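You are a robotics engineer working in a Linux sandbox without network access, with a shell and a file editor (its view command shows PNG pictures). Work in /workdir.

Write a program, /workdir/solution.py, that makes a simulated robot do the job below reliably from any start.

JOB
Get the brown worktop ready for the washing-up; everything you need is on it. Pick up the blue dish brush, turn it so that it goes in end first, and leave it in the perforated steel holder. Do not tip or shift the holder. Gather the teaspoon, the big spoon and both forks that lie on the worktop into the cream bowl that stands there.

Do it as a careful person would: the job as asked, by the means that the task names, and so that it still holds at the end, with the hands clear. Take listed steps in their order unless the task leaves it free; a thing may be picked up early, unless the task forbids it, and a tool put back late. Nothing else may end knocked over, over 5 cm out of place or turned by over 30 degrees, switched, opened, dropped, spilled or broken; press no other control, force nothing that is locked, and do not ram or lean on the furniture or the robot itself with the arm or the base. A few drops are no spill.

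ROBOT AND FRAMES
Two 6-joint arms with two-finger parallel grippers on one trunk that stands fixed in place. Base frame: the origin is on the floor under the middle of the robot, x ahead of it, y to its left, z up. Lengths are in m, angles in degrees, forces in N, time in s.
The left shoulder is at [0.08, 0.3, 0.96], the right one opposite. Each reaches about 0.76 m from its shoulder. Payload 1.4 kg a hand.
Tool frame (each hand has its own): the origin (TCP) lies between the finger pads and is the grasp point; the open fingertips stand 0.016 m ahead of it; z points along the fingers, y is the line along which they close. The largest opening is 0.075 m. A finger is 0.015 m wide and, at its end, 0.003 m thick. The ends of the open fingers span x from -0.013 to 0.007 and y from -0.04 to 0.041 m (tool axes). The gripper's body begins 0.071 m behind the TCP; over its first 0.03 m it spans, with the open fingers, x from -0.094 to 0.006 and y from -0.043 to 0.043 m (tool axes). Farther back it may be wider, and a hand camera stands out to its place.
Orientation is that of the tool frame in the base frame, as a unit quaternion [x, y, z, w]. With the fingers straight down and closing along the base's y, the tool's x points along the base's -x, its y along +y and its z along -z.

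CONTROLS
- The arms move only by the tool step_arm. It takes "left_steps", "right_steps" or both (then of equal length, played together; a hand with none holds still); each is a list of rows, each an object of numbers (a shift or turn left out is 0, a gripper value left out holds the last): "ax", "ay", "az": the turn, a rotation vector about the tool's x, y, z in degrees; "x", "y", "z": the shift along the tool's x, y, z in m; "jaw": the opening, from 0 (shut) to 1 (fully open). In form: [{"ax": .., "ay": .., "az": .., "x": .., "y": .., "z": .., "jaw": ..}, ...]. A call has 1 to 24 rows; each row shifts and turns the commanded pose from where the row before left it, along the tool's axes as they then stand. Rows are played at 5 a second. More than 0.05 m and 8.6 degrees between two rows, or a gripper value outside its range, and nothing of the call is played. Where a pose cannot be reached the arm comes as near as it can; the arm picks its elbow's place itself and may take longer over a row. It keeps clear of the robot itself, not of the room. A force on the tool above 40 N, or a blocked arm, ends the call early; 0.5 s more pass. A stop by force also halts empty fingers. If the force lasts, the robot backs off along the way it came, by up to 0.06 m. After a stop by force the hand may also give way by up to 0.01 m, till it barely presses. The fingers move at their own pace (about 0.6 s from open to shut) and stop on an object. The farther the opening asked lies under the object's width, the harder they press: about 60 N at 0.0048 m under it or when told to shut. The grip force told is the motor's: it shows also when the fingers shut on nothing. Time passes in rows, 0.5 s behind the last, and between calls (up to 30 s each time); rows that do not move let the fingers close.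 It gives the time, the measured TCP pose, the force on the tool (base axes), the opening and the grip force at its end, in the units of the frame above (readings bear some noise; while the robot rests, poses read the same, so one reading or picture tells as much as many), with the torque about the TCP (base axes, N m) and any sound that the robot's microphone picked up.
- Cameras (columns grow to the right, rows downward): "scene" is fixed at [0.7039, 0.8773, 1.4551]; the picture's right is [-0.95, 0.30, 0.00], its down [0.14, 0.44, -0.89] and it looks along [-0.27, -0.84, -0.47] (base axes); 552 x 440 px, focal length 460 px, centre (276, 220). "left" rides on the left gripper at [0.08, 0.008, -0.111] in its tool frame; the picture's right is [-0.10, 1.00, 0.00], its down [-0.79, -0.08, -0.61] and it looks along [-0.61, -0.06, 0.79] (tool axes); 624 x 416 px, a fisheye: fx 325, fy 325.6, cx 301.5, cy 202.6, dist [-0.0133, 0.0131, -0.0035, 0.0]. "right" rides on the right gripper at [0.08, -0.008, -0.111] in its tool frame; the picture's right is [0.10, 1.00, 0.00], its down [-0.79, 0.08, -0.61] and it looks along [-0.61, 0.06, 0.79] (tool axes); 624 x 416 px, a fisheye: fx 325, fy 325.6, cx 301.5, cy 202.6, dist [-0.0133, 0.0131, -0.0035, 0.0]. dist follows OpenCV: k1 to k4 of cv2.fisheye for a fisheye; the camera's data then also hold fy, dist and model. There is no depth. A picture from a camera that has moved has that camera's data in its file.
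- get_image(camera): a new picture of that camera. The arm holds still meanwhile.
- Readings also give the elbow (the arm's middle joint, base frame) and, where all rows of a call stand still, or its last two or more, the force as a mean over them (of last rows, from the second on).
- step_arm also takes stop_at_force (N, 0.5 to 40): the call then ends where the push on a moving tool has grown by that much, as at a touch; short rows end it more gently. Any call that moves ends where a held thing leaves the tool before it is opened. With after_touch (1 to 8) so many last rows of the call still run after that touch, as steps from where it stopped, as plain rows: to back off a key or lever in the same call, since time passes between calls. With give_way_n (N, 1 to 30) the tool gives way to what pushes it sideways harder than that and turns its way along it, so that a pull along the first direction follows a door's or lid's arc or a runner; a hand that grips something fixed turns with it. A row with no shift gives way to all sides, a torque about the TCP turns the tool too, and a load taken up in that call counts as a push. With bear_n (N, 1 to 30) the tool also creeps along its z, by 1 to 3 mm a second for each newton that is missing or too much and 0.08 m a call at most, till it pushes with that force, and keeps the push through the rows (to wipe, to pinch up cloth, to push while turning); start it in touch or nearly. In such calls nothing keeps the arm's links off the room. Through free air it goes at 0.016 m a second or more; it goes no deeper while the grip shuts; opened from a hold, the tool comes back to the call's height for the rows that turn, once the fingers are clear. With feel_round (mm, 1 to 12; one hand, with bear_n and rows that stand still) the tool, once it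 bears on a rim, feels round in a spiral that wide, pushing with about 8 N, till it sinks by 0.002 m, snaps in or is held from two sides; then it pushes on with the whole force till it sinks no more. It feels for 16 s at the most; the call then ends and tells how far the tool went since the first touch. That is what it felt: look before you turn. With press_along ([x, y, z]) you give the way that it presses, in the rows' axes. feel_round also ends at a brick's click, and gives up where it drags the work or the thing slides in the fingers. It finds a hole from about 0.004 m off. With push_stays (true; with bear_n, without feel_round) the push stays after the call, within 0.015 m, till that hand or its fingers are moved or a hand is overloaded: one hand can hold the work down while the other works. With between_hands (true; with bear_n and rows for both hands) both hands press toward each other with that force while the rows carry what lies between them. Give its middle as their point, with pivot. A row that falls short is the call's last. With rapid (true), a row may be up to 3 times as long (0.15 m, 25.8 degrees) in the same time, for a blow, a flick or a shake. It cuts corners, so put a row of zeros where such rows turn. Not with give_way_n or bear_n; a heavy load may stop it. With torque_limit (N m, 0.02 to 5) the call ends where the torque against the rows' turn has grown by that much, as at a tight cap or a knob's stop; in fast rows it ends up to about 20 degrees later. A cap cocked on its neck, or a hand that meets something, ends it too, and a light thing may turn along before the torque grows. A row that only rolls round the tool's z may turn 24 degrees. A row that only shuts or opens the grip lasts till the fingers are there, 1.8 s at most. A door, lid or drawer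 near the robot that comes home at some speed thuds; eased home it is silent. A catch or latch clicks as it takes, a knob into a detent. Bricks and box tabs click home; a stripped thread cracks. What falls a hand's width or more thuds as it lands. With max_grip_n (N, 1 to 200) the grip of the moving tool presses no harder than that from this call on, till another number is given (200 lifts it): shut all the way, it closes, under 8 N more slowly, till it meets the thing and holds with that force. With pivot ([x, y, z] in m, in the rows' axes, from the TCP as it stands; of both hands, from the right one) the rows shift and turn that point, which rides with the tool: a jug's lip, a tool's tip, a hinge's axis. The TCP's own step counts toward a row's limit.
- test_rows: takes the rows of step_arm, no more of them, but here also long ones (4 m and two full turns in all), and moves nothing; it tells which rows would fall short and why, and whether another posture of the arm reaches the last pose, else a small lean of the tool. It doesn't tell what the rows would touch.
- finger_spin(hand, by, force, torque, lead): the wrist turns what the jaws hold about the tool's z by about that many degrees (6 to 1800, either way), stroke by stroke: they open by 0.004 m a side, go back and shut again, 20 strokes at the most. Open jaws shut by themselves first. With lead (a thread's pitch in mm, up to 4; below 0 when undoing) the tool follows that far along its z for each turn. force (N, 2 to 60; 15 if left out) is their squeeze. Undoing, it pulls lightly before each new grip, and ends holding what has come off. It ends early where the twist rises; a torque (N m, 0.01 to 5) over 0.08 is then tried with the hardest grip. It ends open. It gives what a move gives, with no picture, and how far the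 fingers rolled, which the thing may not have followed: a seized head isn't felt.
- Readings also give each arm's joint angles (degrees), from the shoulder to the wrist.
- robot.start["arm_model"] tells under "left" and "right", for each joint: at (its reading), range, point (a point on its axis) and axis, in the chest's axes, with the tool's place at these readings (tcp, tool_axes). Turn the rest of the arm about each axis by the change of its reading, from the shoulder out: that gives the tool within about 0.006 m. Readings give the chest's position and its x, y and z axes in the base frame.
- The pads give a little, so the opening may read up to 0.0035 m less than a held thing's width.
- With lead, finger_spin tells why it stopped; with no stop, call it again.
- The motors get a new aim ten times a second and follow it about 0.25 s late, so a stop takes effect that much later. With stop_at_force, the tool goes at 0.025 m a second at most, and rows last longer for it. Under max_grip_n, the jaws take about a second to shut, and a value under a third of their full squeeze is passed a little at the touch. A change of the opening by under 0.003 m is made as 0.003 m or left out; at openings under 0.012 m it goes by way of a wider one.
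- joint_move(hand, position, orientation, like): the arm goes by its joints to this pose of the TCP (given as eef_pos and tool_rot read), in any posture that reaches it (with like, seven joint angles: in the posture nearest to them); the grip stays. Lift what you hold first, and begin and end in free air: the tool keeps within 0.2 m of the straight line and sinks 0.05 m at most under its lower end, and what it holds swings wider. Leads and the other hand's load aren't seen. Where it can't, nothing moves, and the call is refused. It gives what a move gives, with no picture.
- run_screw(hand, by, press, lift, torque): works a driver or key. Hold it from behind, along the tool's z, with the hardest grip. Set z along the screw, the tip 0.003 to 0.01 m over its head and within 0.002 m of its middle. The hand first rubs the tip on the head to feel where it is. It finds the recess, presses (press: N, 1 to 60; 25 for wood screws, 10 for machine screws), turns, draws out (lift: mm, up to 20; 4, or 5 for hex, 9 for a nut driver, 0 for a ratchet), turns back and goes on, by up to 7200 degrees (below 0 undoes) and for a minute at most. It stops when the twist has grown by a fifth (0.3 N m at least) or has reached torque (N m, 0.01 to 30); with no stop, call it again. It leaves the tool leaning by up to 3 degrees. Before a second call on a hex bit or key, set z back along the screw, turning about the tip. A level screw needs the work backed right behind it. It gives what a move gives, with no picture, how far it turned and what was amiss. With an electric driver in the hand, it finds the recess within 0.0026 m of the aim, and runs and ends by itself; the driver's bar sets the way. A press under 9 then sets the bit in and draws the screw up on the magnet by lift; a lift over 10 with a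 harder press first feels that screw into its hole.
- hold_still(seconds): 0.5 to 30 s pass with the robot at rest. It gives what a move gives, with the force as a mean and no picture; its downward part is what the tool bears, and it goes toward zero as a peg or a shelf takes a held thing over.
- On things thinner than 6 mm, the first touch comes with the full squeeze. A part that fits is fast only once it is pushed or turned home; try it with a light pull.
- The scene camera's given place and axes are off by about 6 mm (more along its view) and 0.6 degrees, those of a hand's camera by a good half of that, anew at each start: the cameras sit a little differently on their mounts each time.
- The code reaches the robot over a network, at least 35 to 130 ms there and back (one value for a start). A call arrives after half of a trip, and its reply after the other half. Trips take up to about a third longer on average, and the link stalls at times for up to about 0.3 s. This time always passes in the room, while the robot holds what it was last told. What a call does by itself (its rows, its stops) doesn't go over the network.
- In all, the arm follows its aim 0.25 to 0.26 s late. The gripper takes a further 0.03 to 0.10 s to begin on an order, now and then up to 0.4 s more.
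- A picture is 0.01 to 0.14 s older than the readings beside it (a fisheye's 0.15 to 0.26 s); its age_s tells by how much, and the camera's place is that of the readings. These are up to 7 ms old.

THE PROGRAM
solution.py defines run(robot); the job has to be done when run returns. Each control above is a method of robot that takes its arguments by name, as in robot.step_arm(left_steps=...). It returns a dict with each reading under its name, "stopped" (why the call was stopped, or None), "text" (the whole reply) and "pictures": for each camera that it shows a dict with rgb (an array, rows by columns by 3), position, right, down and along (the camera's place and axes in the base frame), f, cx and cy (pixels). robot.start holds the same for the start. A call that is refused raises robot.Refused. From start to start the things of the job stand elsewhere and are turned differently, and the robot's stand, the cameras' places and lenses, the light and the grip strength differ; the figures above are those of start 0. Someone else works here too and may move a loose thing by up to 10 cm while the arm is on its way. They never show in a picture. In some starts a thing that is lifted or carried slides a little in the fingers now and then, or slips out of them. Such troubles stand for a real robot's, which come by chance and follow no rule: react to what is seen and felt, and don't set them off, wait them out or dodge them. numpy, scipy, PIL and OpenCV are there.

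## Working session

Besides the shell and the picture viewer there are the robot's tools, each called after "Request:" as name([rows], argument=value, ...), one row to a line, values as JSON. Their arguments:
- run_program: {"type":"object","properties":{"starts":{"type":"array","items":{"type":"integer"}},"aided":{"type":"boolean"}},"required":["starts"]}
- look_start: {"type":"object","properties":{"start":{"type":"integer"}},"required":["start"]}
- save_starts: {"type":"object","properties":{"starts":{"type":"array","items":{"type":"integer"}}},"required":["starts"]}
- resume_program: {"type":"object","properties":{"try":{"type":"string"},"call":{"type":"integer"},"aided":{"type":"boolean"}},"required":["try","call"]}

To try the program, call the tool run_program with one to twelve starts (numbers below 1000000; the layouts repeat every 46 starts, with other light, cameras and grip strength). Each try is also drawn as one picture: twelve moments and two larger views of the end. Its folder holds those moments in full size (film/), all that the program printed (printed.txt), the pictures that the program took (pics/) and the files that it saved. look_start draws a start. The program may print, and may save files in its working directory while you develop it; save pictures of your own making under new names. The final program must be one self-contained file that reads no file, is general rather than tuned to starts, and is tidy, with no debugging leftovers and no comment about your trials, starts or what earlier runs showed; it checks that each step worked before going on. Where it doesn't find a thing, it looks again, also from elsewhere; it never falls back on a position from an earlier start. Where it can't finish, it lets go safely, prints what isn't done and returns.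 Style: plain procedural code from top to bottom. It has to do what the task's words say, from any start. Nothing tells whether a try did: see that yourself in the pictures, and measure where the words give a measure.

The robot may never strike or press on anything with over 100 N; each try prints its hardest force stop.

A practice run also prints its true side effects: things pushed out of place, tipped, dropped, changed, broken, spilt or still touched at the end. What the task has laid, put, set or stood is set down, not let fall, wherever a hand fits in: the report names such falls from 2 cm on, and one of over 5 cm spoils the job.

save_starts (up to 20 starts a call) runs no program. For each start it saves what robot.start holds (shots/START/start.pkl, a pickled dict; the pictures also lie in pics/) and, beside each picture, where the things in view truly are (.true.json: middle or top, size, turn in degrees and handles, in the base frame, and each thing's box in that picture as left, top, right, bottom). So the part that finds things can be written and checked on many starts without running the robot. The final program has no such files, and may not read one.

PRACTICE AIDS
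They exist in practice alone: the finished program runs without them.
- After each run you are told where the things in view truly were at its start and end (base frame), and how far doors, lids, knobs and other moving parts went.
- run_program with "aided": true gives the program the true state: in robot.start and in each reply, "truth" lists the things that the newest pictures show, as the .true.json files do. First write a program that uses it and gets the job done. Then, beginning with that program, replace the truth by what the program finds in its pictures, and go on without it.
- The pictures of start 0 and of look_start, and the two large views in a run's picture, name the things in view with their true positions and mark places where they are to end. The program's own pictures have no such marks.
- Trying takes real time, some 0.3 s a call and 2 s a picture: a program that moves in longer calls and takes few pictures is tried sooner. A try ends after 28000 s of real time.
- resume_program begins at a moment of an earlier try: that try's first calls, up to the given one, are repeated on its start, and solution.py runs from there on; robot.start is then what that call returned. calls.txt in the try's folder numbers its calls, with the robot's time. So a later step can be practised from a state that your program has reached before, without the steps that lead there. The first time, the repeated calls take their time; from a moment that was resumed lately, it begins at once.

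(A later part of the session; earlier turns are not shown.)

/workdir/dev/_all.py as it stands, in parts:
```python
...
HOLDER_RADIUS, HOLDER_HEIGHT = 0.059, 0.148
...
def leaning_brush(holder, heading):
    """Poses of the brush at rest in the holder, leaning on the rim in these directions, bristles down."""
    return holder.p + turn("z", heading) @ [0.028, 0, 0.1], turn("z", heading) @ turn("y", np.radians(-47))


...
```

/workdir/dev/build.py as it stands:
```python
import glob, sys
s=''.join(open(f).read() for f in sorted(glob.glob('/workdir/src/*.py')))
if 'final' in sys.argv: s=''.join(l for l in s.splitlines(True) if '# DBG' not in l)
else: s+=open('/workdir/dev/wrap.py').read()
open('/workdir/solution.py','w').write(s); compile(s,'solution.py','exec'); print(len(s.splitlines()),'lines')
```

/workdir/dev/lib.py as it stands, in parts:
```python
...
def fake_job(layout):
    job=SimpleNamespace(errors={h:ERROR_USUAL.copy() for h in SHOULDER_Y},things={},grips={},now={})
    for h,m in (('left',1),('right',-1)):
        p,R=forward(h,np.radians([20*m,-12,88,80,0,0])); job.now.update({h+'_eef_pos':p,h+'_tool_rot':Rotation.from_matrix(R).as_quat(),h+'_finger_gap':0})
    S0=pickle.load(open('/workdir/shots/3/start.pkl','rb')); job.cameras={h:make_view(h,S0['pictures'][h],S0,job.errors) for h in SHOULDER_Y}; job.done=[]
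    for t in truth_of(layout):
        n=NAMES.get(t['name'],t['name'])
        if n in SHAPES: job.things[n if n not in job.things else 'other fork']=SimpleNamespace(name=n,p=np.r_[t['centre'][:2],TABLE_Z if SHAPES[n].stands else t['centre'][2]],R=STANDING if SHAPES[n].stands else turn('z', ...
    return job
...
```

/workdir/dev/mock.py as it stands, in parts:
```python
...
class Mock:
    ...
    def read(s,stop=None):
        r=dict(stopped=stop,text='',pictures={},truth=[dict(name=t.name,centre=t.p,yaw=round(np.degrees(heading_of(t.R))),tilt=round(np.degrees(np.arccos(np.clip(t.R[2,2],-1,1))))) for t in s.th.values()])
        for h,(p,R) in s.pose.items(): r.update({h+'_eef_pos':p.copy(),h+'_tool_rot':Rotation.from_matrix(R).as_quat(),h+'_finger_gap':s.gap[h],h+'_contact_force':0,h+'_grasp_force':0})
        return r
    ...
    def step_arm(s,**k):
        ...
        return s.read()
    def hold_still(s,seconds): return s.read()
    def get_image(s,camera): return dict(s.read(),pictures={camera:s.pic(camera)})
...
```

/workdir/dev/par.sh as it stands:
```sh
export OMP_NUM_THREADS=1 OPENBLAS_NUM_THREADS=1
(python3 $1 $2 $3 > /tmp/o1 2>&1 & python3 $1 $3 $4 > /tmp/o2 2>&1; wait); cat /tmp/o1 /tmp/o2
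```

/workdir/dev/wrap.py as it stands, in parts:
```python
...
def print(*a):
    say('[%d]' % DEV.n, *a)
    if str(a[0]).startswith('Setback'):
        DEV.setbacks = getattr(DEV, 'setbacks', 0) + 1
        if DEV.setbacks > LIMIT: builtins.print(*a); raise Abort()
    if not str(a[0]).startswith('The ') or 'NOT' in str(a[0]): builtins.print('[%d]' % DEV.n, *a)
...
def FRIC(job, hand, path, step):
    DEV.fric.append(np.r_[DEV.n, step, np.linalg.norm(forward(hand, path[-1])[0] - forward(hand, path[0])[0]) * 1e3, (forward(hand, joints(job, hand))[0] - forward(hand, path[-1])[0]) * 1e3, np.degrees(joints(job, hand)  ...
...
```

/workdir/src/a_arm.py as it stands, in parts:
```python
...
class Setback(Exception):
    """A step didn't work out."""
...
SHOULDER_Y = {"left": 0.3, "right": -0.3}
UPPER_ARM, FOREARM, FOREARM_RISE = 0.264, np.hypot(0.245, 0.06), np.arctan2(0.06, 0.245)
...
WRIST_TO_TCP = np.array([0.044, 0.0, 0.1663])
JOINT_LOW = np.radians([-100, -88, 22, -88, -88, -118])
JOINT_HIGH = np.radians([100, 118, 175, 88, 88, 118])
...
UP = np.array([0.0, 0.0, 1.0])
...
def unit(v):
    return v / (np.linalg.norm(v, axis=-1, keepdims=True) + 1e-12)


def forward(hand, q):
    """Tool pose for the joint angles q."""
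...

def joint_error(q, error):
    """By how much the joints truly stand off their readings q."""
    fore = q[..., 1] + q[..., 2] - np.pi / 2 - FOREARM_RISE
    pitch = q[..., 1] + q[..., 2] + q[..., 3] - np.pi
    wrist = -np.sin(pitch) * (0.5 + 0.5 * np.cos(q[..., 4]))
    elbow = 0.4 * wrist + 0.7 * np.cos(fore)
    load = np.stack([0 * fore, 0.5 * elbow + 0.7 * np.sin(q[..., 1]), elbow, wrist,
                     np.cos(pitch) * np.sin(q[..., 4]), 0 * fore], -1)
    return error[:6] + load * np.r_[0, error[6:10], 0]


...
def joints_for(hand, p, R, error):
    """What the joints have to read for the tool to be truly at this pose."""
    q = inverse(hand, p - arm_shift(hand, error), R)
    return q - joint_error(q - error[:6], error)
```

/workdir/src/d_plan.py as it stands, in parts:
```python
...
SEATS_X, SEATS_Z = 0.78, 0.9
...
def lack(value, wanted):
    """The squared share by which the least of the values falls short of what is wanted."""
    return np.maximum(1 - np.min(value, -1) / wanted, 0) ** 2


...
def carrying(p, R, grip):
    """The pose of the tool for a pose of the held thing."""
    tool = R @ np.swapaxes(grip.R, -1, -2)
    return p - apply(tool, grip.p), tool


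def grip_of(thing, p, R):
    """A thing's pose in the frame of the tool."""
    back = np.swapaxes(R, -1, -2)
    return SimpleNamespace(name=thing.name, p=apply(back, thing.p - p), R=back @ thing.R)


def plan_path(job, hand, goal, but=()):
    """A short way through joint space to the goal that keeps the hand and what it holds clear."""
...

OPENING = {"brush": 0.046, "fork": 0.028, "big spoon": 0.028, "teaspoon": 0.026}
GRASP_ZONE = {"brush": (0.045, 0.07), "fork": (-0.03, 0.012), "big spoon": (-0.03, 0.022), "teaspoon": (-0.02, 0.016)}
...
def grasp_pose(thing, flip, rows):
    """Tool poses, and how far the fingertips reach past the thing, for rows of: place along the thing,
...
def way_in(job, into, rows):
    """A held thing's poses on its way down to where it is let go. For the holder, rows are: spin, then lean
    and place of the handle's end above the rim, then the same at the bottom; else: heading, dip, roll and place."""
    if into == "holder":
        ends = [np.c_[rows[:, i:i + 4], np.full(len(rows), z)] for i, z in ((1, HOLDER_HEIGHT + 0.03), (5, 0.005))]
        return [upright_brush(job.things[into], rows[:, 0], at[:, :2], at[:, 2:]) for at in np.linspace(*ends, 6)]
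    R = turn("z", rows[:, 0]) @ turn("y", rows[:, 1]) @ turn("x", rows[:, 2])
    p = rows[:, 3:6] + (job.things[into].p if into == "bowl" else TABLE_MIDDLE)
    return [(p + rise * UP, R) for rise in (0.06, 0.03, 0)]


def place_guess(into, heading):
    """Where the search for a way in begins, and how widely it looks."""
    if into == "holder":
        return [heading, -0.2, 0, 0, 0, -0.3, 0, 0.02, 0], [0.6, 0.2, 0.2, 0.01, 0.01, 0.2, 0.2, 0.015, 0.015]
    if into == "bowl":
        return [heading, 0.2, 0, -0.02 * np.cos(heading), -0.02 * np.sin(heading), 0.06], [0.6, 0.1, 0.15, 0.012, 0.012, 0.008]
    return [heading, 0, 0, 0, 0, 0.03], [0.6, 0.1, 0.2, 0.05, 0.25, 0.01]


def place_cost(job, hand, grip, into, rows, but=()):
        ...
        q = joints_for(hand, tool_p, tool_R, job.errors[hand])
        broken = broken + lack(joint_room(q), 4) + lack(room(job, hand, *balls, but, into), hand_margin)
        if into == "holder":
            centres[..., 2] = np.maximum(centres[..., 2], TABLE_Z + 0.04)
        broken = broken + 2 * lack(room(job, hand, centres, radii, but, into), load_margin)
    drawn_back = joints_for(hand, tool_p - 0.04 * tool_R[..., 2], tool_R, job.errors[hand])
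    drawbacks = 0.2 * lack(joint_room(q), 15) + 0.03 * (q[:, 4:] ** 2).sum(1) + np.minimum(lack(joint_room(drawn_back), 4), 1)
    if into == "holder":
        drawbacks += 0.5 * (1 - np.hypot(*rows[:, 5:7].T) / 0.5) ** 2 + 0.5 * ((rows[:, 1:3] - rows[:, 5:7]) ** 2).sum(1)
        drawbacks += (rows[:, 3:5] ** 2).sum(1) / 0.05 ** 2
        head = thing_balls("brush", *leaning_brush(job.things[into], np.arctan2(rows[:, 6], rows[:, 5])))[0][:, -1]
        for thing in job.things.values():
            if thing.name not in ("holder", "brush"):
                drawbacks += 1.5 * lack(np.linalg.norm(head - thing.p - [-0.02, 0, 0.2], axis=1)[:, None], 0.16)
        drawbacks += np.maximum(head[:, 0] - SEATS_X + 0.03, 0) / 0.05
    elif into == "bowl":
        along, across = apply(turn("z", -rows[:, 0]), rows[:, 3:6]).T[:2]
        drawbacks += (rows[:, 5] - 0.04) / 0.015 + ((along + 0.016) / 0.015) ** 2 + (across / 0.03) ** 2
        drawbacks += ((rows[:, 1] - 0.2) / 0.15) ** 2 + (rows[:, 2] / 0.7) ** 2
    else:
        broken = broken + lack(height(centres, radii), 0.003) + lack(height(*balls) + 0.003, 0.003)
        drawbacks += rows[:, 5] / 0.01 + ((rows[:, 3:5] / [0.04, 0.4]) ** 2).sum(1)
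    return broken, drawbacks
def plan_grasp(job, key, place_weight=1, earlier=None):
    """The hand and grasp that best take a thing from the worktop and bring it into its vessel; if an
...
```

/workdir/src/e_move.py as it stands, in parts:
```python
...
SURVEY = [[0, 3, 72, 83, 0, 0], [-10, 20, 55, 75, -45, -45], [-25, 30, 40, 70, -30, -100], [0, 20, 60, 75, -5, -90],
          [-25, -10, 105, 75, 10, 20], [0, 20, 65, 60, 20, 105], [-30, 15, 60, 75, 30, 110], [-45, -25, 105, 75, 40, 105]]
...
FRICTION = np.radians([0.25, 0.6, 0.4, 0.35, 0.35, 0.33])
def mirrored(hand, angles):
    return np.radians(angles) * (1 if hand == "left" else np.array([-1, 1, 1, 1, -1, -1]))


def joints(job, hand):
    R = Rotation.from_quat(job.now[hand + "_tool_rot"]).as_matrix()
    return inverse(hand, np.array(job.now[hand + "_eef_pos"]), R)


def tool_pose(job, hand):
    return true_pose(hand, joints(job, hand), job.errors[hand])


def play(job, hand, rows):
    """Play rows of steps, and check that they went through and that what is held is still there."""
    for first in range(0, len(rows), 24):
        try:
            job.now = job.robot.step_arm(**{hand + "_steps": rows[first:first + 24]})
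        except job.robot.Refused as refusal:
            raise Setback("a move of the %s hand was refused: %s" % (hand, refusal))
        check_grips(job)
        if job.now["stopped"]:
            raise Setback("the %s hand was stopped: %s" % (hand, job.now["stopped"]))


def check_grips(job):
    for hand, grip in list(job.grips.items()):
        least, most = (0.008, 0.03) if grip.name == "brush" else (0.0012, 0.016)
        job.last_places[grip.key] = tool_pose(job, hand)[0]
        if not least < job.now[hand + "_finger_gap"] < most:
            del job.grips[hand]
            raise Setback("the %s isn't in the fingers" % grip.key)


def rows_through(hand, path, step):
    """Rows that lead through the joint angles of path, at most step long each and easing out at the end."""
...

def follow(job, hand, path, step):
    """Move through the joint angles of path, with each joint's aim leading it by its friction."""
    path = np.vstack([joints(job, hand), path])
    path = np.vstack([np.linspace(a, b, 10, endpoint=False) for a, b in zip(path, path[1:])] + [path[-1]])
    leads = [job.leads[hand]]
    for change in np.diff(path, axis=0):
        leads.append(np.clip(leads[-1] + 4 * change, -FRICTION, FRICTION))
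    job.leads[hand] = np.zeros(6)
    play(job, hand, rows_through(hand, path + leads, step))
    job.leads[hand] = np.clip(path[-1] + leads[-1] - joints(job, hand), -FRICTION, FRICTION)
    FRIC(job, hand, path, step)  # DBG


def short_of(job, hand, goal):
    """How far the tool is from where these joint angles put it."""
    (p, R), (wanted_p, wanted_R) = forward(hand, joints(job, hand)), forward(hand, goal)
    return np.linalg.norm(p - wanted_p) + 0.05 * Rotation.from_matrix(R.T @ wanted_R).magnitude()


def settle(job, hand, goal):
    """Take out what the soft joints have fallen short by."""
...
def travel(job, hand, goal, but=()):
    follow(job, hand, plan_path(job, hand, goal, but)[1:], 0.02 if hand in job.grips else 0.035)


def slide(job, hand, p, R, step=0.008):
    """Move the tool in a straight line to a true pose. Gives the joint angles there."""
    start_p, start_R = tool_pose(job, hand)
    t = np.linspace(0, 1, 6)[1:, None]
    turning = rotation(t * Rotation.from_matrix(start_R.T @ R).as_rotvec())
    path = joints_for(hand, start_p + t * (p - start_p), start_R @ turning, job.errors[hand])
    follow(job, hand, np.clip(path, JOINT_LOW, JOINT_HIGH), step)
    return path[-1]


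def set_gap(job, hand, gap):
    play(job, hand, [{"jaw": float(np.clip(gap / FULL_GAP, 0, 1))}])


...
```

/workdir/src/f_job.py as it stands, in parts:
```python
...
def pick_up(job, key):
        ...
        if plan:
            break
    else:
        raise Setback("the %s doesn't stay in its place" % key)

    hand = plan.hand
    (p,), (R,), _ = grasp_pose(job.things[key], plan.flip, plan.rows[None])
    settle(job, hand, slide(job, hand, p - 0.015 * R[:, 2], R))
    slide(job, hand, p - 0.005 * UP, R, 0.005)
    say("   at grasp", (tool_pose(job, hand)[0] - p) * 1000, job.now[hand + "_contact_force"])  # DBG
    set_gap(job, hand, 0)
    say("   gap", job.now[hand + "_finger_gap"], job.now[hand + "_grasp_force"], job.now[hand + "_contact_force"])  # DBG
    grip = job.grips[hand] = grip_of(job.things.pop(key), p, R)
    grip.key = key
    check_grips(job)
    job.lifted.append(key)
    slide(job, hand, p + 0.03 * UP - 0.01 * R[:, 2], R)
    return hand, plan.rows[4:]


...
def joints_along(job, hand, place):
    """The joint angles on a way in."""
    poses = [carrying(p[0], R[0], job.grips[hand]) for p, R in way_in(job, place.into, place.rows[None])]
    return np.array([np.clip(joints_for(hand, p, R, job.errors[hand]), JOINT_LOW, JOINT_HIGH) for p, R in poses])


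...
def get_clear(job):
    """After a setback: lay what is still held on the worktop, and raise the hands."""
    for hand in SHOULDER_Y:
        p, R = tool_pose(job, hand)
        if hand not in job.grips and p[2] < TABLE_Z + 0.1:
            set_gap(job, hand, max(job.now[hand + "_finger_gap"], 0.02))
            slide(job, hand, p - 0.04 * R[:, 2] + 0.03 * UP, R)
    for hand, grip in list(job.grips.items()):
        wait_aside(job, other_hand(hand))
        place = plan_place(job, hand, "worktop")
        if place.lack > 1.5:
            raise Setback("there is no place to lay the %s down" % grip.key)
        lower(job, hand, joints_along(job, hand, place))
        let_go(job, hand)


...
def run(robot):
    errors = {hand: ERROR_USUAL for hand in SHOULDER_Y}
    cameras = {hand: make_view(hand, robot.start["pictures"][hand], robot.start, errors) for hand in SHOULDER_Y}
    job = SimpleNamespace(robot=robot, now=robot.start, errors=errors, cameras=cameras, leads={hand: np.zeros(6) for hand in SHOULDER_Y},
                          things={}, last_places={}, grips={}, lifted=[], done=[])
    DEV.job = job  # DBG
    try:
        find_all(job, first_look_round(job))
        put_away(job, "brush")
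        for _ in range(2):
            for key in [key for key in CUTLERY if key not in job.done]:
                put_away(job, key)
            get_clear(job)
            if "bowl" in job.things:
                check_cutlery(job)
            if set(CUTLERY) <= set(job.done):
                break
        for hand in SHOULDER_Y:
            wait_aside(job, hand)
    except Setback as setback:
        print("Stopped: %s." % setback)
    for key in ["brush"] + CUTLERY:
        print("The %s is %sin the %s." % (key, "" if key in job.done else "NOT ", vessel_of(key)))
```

```bash
cd /workdir && cat > dev/ed.py <<'EOF'
def sub(f, a, b):
    f='/workdir/'+f; s=open(f).read(); assert s.count(a)==1,(f,a,s.count(a)); open(f,'w').write(s.replace(a,b))
def between(f, a, b, new):
    f='/workdir/'+f; s=open(f).read(); i=s.index(a); j=s.index(b,i) if b else len(s); open(f,'w').write(s[:i]+new+s[j:])
EOF
cd dev && python3 - <<'EOF'
from ed import *
f='src/a_arm.py'
sub(f,"JOINT_LOW = np.radians([-100, -88, 22,","# The elbow is kept well short of straight, where the arm is hard to steer.\nJOINT_LOW = np.radians([-100, -88, 32,")
sub(f,'''def joint_error(q, error):''','''def within_limits(q):
    """The nearest joint angles within the limits; an arm that is too stretched is drawn in."""
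    short = np.maximum(JOINT_LOW[2] - q[..., 2:3], 0)
    bend = np.minimum(short, JOINT_LOW[2] - FOREARM_RISE)
    return np.clip(q + short * [0, 0, 1, -1, 0, 0] + bend * [0, -0.5, 0, 0.5, 0, 0], JOINT_LOW, JOINT_HIGH)


def joint_error(q, error):''')
f='src/e_move.py'
sub(f,'''        check_grips(job)
        if job.now["stopped"]:
            raise Setback("the %s hand was stopped: %s" % (hand, job.now["stopped"]))
''','''        cut_short = job.now["stopped"] or "out of reach" in job.now["text"]
        if cut_short:
            job.aims[hand], job.sags[hand] = joints(job, hand), np.zeros(6)
        check_grips(job)
        if cut_short:
            raise Setback("a move of the %s hand was cut short (%s)" % (hand, job.now["stopped"] or "out of reach"))
''')
between(f,'def follow(','def short_of','''def follow(job, hand, path, step):
    """Move through the joint angles of path, with each joint's aim leading it by its sag and its friction."""
    path = np.vstack([joints(job, hand), within_limits(np.array(path))])
    path = np.vstack([np.linspace(a, b, 10, endpoint=False) for a, b in zip(path, path[1:])] + [path[-1]])
    leads = [np.clip(job.aims[hand] - path[0] - job.sags[hand], -FRICTION, FRICTION)]
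    job.sags[hand] = np.clip(job.aims[hand] - path[0] - leads[0], -3 * FRICTION, 3 * FRICTION)
    for change in np.diff(path, axis=0):
        leads.append(np.clip(leads[-1] + 4 * change, -FRICTION, FRICTION))
    aims = np.vstack([job.aims[hand], np.clip(path + leads + job.sags[hand], JOINT_LOW - 0.02, JOINT_HIGH + 0.02)])
    play(job, hand, rows_through(hand, aims, step), aims[-1])
    FRIC(job, hand, path, step)  # DBG


''')
between(f,'def play(','def check_grips','''def play(job, hand, rows):
    """Play rows of steps, and check that they went through and that what is held is still there."""
    for first in range(0, len(rows), 24):
        try:
            job.now = job.robot.step_arm(**{hand + "_steps": rows[first:first + 24]})
            trouble = job.now["stopped"] or ("out of reach" if "out of reach" in job.now["text"] else None)
        except job.robot.Refused as refusal:
            trouble = refusal
        if trouble:
            job.aims[hand], job.sags[hand] = joints(job, hand), np.zeros(6)
            check_grips(job)
            raise Setback("a move of the %s hand was cut short (%s)" % (hand, trouble))
    check_grips(job)


''')
sub(f,'''    play(job, hand, rows_through(hand, aims, step), aims[-1])
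''','''    job.aims[hand] = aims[-1]
    play(job, hand, rows_through(hand, aims, step))
''')
sub(f,'''    follow(job, hand, plan_path(job, hand, goal, but)[1:], 0.02 if hand in job.grips else 0.035)
''','''    follow(job, hand, plan_path(job, hand, goal, but)[1:], 0.02 if hand in job.grips else 0.035)
    if short_of(job, hand, goal) > 0.03:
        settle(job, hand, goal)
''')
sub(f,"    follow(job, hand, np.clip(path, JOINT_LOW, JOINT_HIGH), step)\n    return path[-1]","    follow(job, hand, path, step)\n    return within_limits(path[-1])")
sub(f,'''        p, R = tool_pose(job, hand)
        slide(job, hand, p + 0.09 * UP, R, 0.02)
        set_gap(job, hand, 0)
        follow(job, hand, [mirrored(hand, SURVEY[0])], 0.035)
''','''        job.aims[hand] = joints(job, hand)
        p, R = tool_pose(job, hand)
        slide(job, hand, p + 0.09 * UP, R, 0.02)
        set_gap(job, hand, 0)
        follow(job, hand, [mirrored(hand, SURVEY[0])], 0.035)
        fix_aim(job, hand)
''')
sub(f,'''def short_of(''','''def fix_aim(job, hand):
    """Steps count from an aim that the robot doesn't tell, so give it once outright the aim that it is thought to have."""
    p, R = forward(hand, job.aims[hand])
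    try:
        job.now = job.robot.joint_move(hand=hand, position=p.tolist(), orientation=Rotation.from_matrix(R).as_quat().tolist(),
                                       like=list(job.now[hand + "_joint angles"]))
    except job.robot.Refused as refusal:
        print("The %s hand keeps its aim: %s" % (hand, refusal))


def short_of(''')
f='src/f_job.py'
sub(f,"np.array([np.clip(joints_for(hand, p, R, job.errors[hand]), JOINT_LOW, JOINT_HIGH) for p, R in poses])","within_limits(np.array([joints_for(hand, p, R, job.errors[hand]) for p, R in poses]))")
sub(f,"cameras=cameras, leads={hand: np.zeros(6) for hand in SHOULDER_Y},\n                          things","cameras=cameras, sags={hand: np.zeros(6) for hand in SHOULDER_Y},\n                          aims={}, things")
sub(f,'''    slide(job, hand, p - 0.005 * UP, R, 0.005)
''','''    for _ in range(2):
        if tool_pose(job, hand)[0][2] > p[2] + 0.003:
            slide(job, hand, p - 0.005 * UP, R, 0.005)
''')
f='src/d_plan.py'
sub(f,'''        drawbacks += (rows[:, 3:5] ** 2).sum(1) / 0.05 ** 2
''','''        drawbacks += (rows[:, 3:5] ** 2).sum(1) / 0.05 ** 2
        # Let go, the brush should tip away over the fingertips, not onto a finger that would drag it along.
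        drawbacks += 3 * (1 - (unit(rows[:, 5:7]) * unit(tool_R[:, :2, 2])).sum(1))
''')
sub(f,"np.maximum(head[:, 0] - SEATS_X + 0.03, 0) / 0.05","np.maximum(head[:, 0] - SEATS_X, 0) / 0.06")
sub(f,"[heading, -0.2, 0, 0, 0, -0.3, 0, 0.02, 0], [0.6,","[heading, *0.2 * way, 0, 0, *0.3 * way, *-0.02 * way], [0.6,")
sub(f,'''    if into == "holder":
        return [heading,''','''    way = np.array([np.cos(heading), np.sin(heading)])
    if into == "holder":
        return [heading,''')
sub(f,"-0.02 * np.cos(heading), -0.02 * np.sin(heading), 0.06]","*-0.02 * way, 0.06]")
sub('dev/mock.py',"    def hold_still(","    def joint_move(s,**k): return s.read()\n    def hold_still(")
sub('dev/mock.py',"h+'_contact_force':0,","h+'_contact_force':0,h+'_joint angles':[0]*7,")
EOF
cat > t_plan5.py <<'EOF'
from lib import *
for l in list(range(46))[int(sys.argv[1]):int(sys.argv[2])]:
    if l==28: continue
    job=fake_job(l); plan=plan_grasp(job,'brush'); h=plan.hand; H=job.things['holder']
    (p,),(R,),_=grasp_pose(job.things['brush'],plan.flip,plan.rows[None]); g=grip_of(job.things.pop('brush'),p,R); r=plan.rows[4:]
    tp,tR=carrying(*[x[0] for x in way_in(job,'holder',r[None])[-1]],g); a=np.arctan2(r[6],r[5])
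    s=f'{l:2d} x{H.p[0]:.2f} {plan.grasp_lack:.1f} {plan.place_lack:.1f} lean {np.degrees(plan.rows[1]):3.0f} dir {np.degrees(a):4.0f} by {np.hypot(*r[5:7]):.2f} off {np.degrees(np.arccos(unit(r[5:7])@unit(tR[:2,2]))):3.0f} |'
    p,R=leaning_brush(H,np.array([a])); job.things['brush']=SimpleNamespace(name='brush',p=p[0],R=R[0])
    for key in 'teaspoon','big spoon','fork','other fork':
        plan=plan_grasp(job,key); s+=f' {plan.hand[0]} {plan.grasp_lack:.1f} {plan.place_lack:.1f} {np.degrees(plan.rows[1]):3.0f}/{np.degrees(plan.rows[2]):3.0f} |'; job.things.pop(key)
    print(s.replace('0.0 ','- '))
EOF
bash par.sh t_plan5.py 0 23 46
```

```text
 0 x0.72 - - lean  38 dir  -51 by 0.13 off  16 | r - -   6/  0 | r - -  30/ -0 | l - -  32/  0 | l - -  43/  0 |
 1 x0.69 - - lean  19 dir   35 by 0.38 off   2 | l - -  18/  0 | l - -  38/ -0 | l - -   6/ -0 | l - -   3/ -0 |
 2 x0.70 - - lean  17 dir -105 by 1.10 off   2 | r - -  15/ -1 | r - -  29/  0 | l - -  24/ -0 | l - -  -1/  5 |
 3 x0.62 - - lean  14 dir   72 by 0.24 off   5 | r - -   6/ -0 | r - -  35/  0 | l - -  37/ -0 | l - -  41/  0 |
 4 x0.67 - 0.1 lean  36 dir   14 by 0.16 off  12 | l - -  20/ -0 | r - -  33/ -0 | l - -  26/  0 | l - -  26/  0 |
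 5 x0.56 - - lean  22 dir  -64 by 0.36 off   4 | r - -   6/  0 | r - -  29/  0 | r - -  24/  0 | r - -  32/ -0 |
 6 x0.73 - - lean  24 dir   59 by 0.35 off   9 | r - -  10/ -0 | r - -  18/  0 | l - -  45/  0 | l - -  30/ -0 |
 7 x0.69 - - lean  18 dir  -89 by 0.24 off  46 | r - -   4/ -0 | r - -  28/  0 | l - -  44/ -0 | l - -  45/ -0 |
 8 x0.66 - - lean  18 dir   19 by 0.42 off   0 | r - -   0/  0 | r - -  29/ -0 | l - -  15/  0 | l - -   1/  0 |
 9 x0.67 - - lean  17 dir   15 by 0.39 off   0 | r - -  11/  0 | r - -  36/  0 | l - - -11/ 15 | l - -   9/ -0 |
10 x0.63 - - lean  13 dir    0 by 0.43 off   0 | r - -   0/ -0 | r - -  16/  0 | l - -  17/ -0 | l - -  16/  0 |
11 x0.57 - - lean  14 dir   14 by 0.43 off   0 | r - -  11/  0 | r - -  35/ -0 | l - -  38/  0 | l - -  -0/ -4 |
12 x0.67 - - lean  16 dir    6 by 0.42 off   0 | r - -  10/ -0 | r - -  18/ -0 | r - -  33/  0 | l - -  45/ -0 |
13 x0.63 - - lean  23 dir   22 by 0.37 off   1 | r - -  -0/ -0 | r - -  13/  0 | l - -  27/ -0 | l - -  14/ -0 |
14 x0.57 - - lean  18 dir  -64 by 0.32 off   1 | r - -  12/ -0 | r - -  22/ -0 | l - -  46/  1 | l - -  26/  0 |
15 x0.66 - - lean  14 dir  -55 by 0.25 off  10 | r - -  23/ -0 | r - -  45/ -0 | l - -  41/  0 | l - -  46/ -0 |
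16 x0.69 - - lean  24 dir   25 by 0.35 off   2 | r - -  13/ -0 | r - -  39/  0 | l - -  21/ -0 | l - -   9/ -6 |
17 x0.69 - - lean  11 dir  -91 by 0.37 off  58 | r - -   8/ -0 | r - -  32/ -0 | l - -  33/ -0 | l - -  21/  0 |
18 x0.71 - - lean  15 dir  128 by 0.42 off  73 | r - -  14/  0 | r - -  38/ -0 | l - -  38/  0 | l - -  38/  0 |
19 x0.68 - - lean  -5 dir  -17 by 0.21 off   0 | r - -   0/  0 | r - -  18/ -0 | l - -  36/ -0 | r - -  46/ -0 |
20 x0.67 - - lean  22 dir   -8 by 0.39 off   0 | r - -   3/  0 | r - -  27/  0 | r - -  38/ -0 | l - -  38/  0 |
21 x0.69 - - lean  18 dir  -69 by 0.21 off  28 | r - -   1/ -0 | r - -  24/  0 | l - -   8/ -0 | l - -  10/  0 |
22 x0.69 - - lean  -8 dir   32 by 0.20 off   8 | l - -   8/ -0 | r - -  19/ -0 | l - -  -0/-16 | l - -  -0/ -0 |
23 x0.75 - - lean  31 dir   71 by 0.29 off  19 | r - -   6/  0 | r - -  14/  0 | l - -  35/ -0 | l - -  34/ -0 |
24 x0.65 - - lean  13 dir  -66 by 0.32 off  23 | r - -   0/  0 | r - -  21/ -0 | l - -  46/  0 | l - -  25/  0 |
25 x0.70 - - lean  24 dir   38 by 0.34 off   2 | r - -   1/ -0 | r - -  26/  0 | l - -  41/ -0 | l - -  27/ -0 |
26 x0.69 - - lean  16 dir  -63 by 0.18 off  22 | r - -   9/  0 | r - -  18/ -0 | l - -  18/  0 | l - -   5/ -0 |
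27 x0.67 - - lean  17 dir   -5 by 0.42 off   1 | r - -  38/  1 | r - -  36/ -0 | l - -  46/ -0 | l - -  35/  0 |
29 x0.65 - - lean  17 dir    8 by 0.42 off   0 | r - -   0/  0 | r - -  27/ -0 | l - -  14/ -0 | l - -   0/-13 |
30 x0.63 - - lean  34 dir    1 by 0.17 off   1 | r - -  -0/  0 | r - -   3/  0 | l - -  31/  0 | l - -   0/ 11 |
31 x0.67 - - lean  22 dir    7 by 0.38 off   1 | r - -   0/ -0 | r - -  23/  0 | r - -  46/ -6 | l - -  27/ -0 |
32 x0.72 - - lean  27 dir   98 by 0.26 off  55 | r - -   1/  0 | r - -   9/ -0 | l - -  37/  0 | l - -  37/  0 |
33 x0.72 - - lean  26 dir   50 by 0.30 off   2 | r - -   9/ -0 | r - -  34/ -0 | l - -  -0/-23 | l - -  15/ -0 |
34 x0.67 - - lean  35 dir   -6 by 0.14 off   2 | r - -  13/  0 | r - -  38/  0 | r - -  35/ -0 | l - -  35/ -0 |
35 x0.66 - - lean  16 dir   72 by 0.18 off  10 | r - -   0/  0 | r - -   7/ -0 | l - -   0/  0 | l - -  12/  0 |
36 x0.67 - - lean  19 dir  -55 by 0.04 off   6 | r - -   0/  0 | r - -  23/  0 | l - -  25/ -0 | l - -  -4/ -2 |
37 x0.62 - - lean  14 dir   21 by 0.42 off   1 | r - -   3/  5 | r - -  45/ -0 | l - -  45/ -0 | l - -  33/ -0 |
38 x0.68 - - lean  16 dir   34 by 0.42 off   1 | r - -  15/  0 | r - -  40/ -0 | l - -   1/ -0 | l - -   0/  0 |
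39 x0.69 - - lean  18 dir   36 by 0.39 off   2 | r - -  -0/  0 | r - -  29/ -0 | l - -  44/  0 | l - -   4/  0 |
40 x0.62 - - lean  27 dir    6 by 0.32 off   1 | r - -   6/  2 | r - -  25/ -0 | l - -  39/  0 | l - -  39/  0 |
41 x0.71 - - lean  16 dir   46 by 0.32 off   1 | r - -   3/  0 | r - -  24/  0 | l - -  25/  0 | l - -  14/  0 |
42 x0.68 - - lean  17 dir   24 by 0.38 off   0 | r - -  -0/ -0 | r - -  37/  0 | l - -  21/  0 | l - -  15/ -0 |
43 x0.66 - - lean  13 dir  104 by 0.25 off  35 | r - -  -0/  0 | r - -  22/ -0 | l - -  34/ -0 | l - -  19/  0 |
44 x0.67 - - lean  15 dir   -8 by 0.41 off   1 | r - -  -0/  0 | r - -  18/ -0 | r - -  38/  0 | l - -  41/  0 |
45 x0.73 - - lean  25 dir   60 by 0.34 off  10 | l - -  34/ -0 | r - -  46/ -0 | l - -  15/ -0 | l - -  21/  0 |
```

```bash
cd /workdir/dev && python3 - <<'EOF'
from ed import *
f='src/d_plan.py'
sub(f,'''        drawbacks += 0.5 * (1 - np.hypot(*rows[:, 5:7].T) / 0.5) ** 2 + 0.5''','''        lean = np.hypot(*rows[:, 5:7].T)
        broken = broken + lack(np.c_[HOLDER_RADIUS - np.hypot(*rows[:, 7:9].T), 0.1 * (0.7 - lean)], 0.015)
        drawbacks += 2 * (1 - lean / 0.45) ** 2 + 0.5''')
EOF
sed -i "s/for key in 'teaspoon','big spoon','fork','other fork':/for key in ('teaspoon','big spoon','fork','other fork')*(len(sys.argv)>3):/" t_plan5.py
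bash par.sh t_plan5.py 0 23 46 | awk '{printf "%s:%s,%s/%s/%s  ", $1,$4,$8,$10,$12} END {print ""}'; cd ..; python3 dev/build.py; export OMP_NUM_THREADS=1 OPENBLAS_NUM_THREADS=1; (python3 dev/mock.py 6 > /tmp/m0 2>&1 & python3 dev/mock.py 7 slip:brush:15 > /tmp/m3 2>&1; wait); cat /tmp/m0 /tmp/m3
```

```text
0:-,44/0.22/28  1:-,44/0.41/4  2:-,-87/0.35/71  3:-,-63/0.37/15  4:0.1,32/0.16/10  5:-,-62/0.40/6  6:-,61/0.37/9  7:-,-84/0.36/44  8:-,21/0.43/0  9:-,12/0.41/0  10:-,4/0.43/0  11:-,-9/0.43/1  12:-,9/0.42/0  13:-,28/0.40/0  14:-,-71/0.40/9  15:-,75/0.26/15  16:-,47/0.39/2  17:-,-106/0.38/72  18:-,98/0.32/50  19:-,12/0.34/0  20:-,-14/0.41/1  21:-,-71/0.29/33  22:-,17/0.30/6  23:-,71/0.33/19  24:-,-72/0.33/30  25:-,55/0.39/2  26:-,95/0.31/41  27:-,-9/0.42/1  29:-,-5/0.42/2  30:-,-41/0.24/11  31:-,-16/0.41/1  32:-,-101/0.36/65  33:-,56/0.36/1  34:-,33/0.27/13  35:-,95/0.36/35  36:-,79/0.29/25  37:-,-15/0.42/1  38:-,46/0.42/1  39:-,51/0.43/3  40:-,2/0.39/2  41:-,58/0.40/5  42:-,33/0.41/1  43:-,-40/0.28/25  44:-,-19/0.43/2  45:-,62/0.36/11  
1471 lines
[230] calls 230 real 81 s cpu 80
[230] {'brush': 27, 'teaspoon': 8, 'big spoon': 21, 'fork': 19, 'fork2': 21}
[74] EVENT ['slip', 'brush', '15']
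[75] Setback: the brush isn't in the fingers.
[255] calls 255 real 90 s cpu 90
[255] {'brush': 27, 'teaspoon': 8, 'big spoon': 24, 'fork': 24, 'fork2': 21}
```

```bash
cd /workdir && wc -l src/*.py solution.py && cat dev/wrap.py && ls runs | tail -12
```

```text
   124 src/a_arm.py
   147 src/b_cam.py
   327 src/c_see.py
   284 src/d_plan.py
   173 src/e_move.py
   359 src/f_job.py
  1471 solution.py
  2885 total


# ================= development wrapper
import pickle, traceback, time, builtins
np.set_printoptions(precision=2, suppress=True, linewidth=170)
DEV = SimpleNamespace(reports=[], log=[], truth=[], job=None, n=0, out=None, fric=[], aided=False)
LIMIT = 4
TRUE_NAMES = {'dish brush': 'brush', 'cutlery holder': 'holder', 'spoon': 'big spoon'}
def say(*a):
    builtins.print(*a, file=DEV.out, flush=True)
class Abort(BaseException): pass
def print(*a):
    say('[%d]' % DEV.n, *a)
    if str(a[0]).startswith('Setback'):
        DEV.setbacks = getattr(DEV, 'setbacks', 0) + 1
        if DEV.setbacks > LIMIT: builtins.print(*a); raise Abort()
    if not str(a[0]).startswith('The ') or 'NOT' in str(a[0]): builtins.print('[%d]' % DEV.n, *a)
class Spy:
    def __init__(s, r):
        s.r, s.start = r, r.start; s.Refused = r.Refused; DEV.truth = r.start.get('truth') or []; DEV.aided = bool(DEV.truth)
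        DEV.log.append(('start', {}, s.pack(r.start)))
    def pack(s, r):
        r = dict(r); r['pictures'] = {c: dict(p, rgb=cv2.imencode('.png', p['rgb'])[1]) for c, p in (r.get('pictures') or {}).items()}; return r
    def __getattr__(s, n):
        def call(**k):
            r = getattr(s.r, n)(**k); DEV.n += 1
            if r.get('truth') and n == 'get_image':
                new = [t for t in r['truth'] if 'centre' in t]; names = {t['name'] for t in new}
                DEV.truth = new + [t for t in DEV.truth if t['name'] not in names and 'centre' in t]
            if r.get('stopped'): say('   STOP call', DEV.n, r['stopped'])
            heard = [l for l in (r.get('text') or '').split('\n') if 'sound' in l.lower() or 'heard' in l.lower()]
            if heard: say('   SOUND call', DEV.n, heard)
            DEV.log.append((n, k, s.pack(r))); return r
        return call
def _near(t):
    c = [x for x in DEV.truth if TRUE_NAMES.get(x['name'], x['name']) == t.name and 'centre' in x]
    return min(c, key=lambda x: np.linalg.norm(np.array(x['centre']) - t.p)) if c else None
def report(job, key, t):
    DEV.reports.append((DEV.n, key, SimpleNamespace(**vars(t)), {k: SimpleNamespace(**vars(x)) for k, x in job.things.items()}, list(job.done)))
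    c = _near(t); s = '   [%d] %-14s %.2f/%.2f' % (DEV.n, key, getattr(t, 'fit', 0), getattr(t, 'seen', 0))
    if SHAPES[t.name].stands:
        s += ' at %s' % (t.p[:2] * 1e3).round() + ('' if c is None else ' err %s' % ((t.p[:2] - c['centre'][:2]) * 1e3).round())
    else:
        s += ' at %s yaw %.0f tilt %.0f' % ((t.p * 1e3).round(), np.degrees(heading_of(t.R)), np.degrees(np.arccos(np.clip(t.R[2, 2], -1, 1))))
        if c is not None: s += ' err %s true %s/%s' % (((t.p - c['centre']) * 1e3).round(), c.get('yaw'), c.get('tilt'))
    say(s)
def FRIC(job, hand, path, step):
    DEV.fric.append(np.r_[DEV.n, step, np.linalg.norm(forward(hand, path[-1])[0] - forward(hand, path[0])[0]) * 1e3, (forward(hand, joints(job, hand))[0] - forward(hand, path[-1])[0]) * 1e3, np.degrees(joints(job, hand) - path[-1])])
_run = run
def run(robot):
    t = time.time(); DEV.out = open('log.txt', 'w')
    try: _run(Spy(robot))
    except Abort: print('aborted')
    except Exception: print(traceback.format_exc()[-1500:])
    print('calls', DEV.n, 'real %.0f s' % (time.time() - t), 'cpu %.0f' % time.process_time())
    pickle.dump(DEV.log, open('calls.pkl', 'wb'))
    if DEV.job is not None: pickle.dump(dict(reports=DEV.reports, errors=DEV.job.errors, things=DEV.job.things, fric=np.array(DEV.fric)), open('state.pkl', 'wb'))
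011_start3
012_start0
012_start1
012_start3
013_start50
013_start52
013_start53
013_start56
013_start57
013_start60
013_start61
013_start63
```

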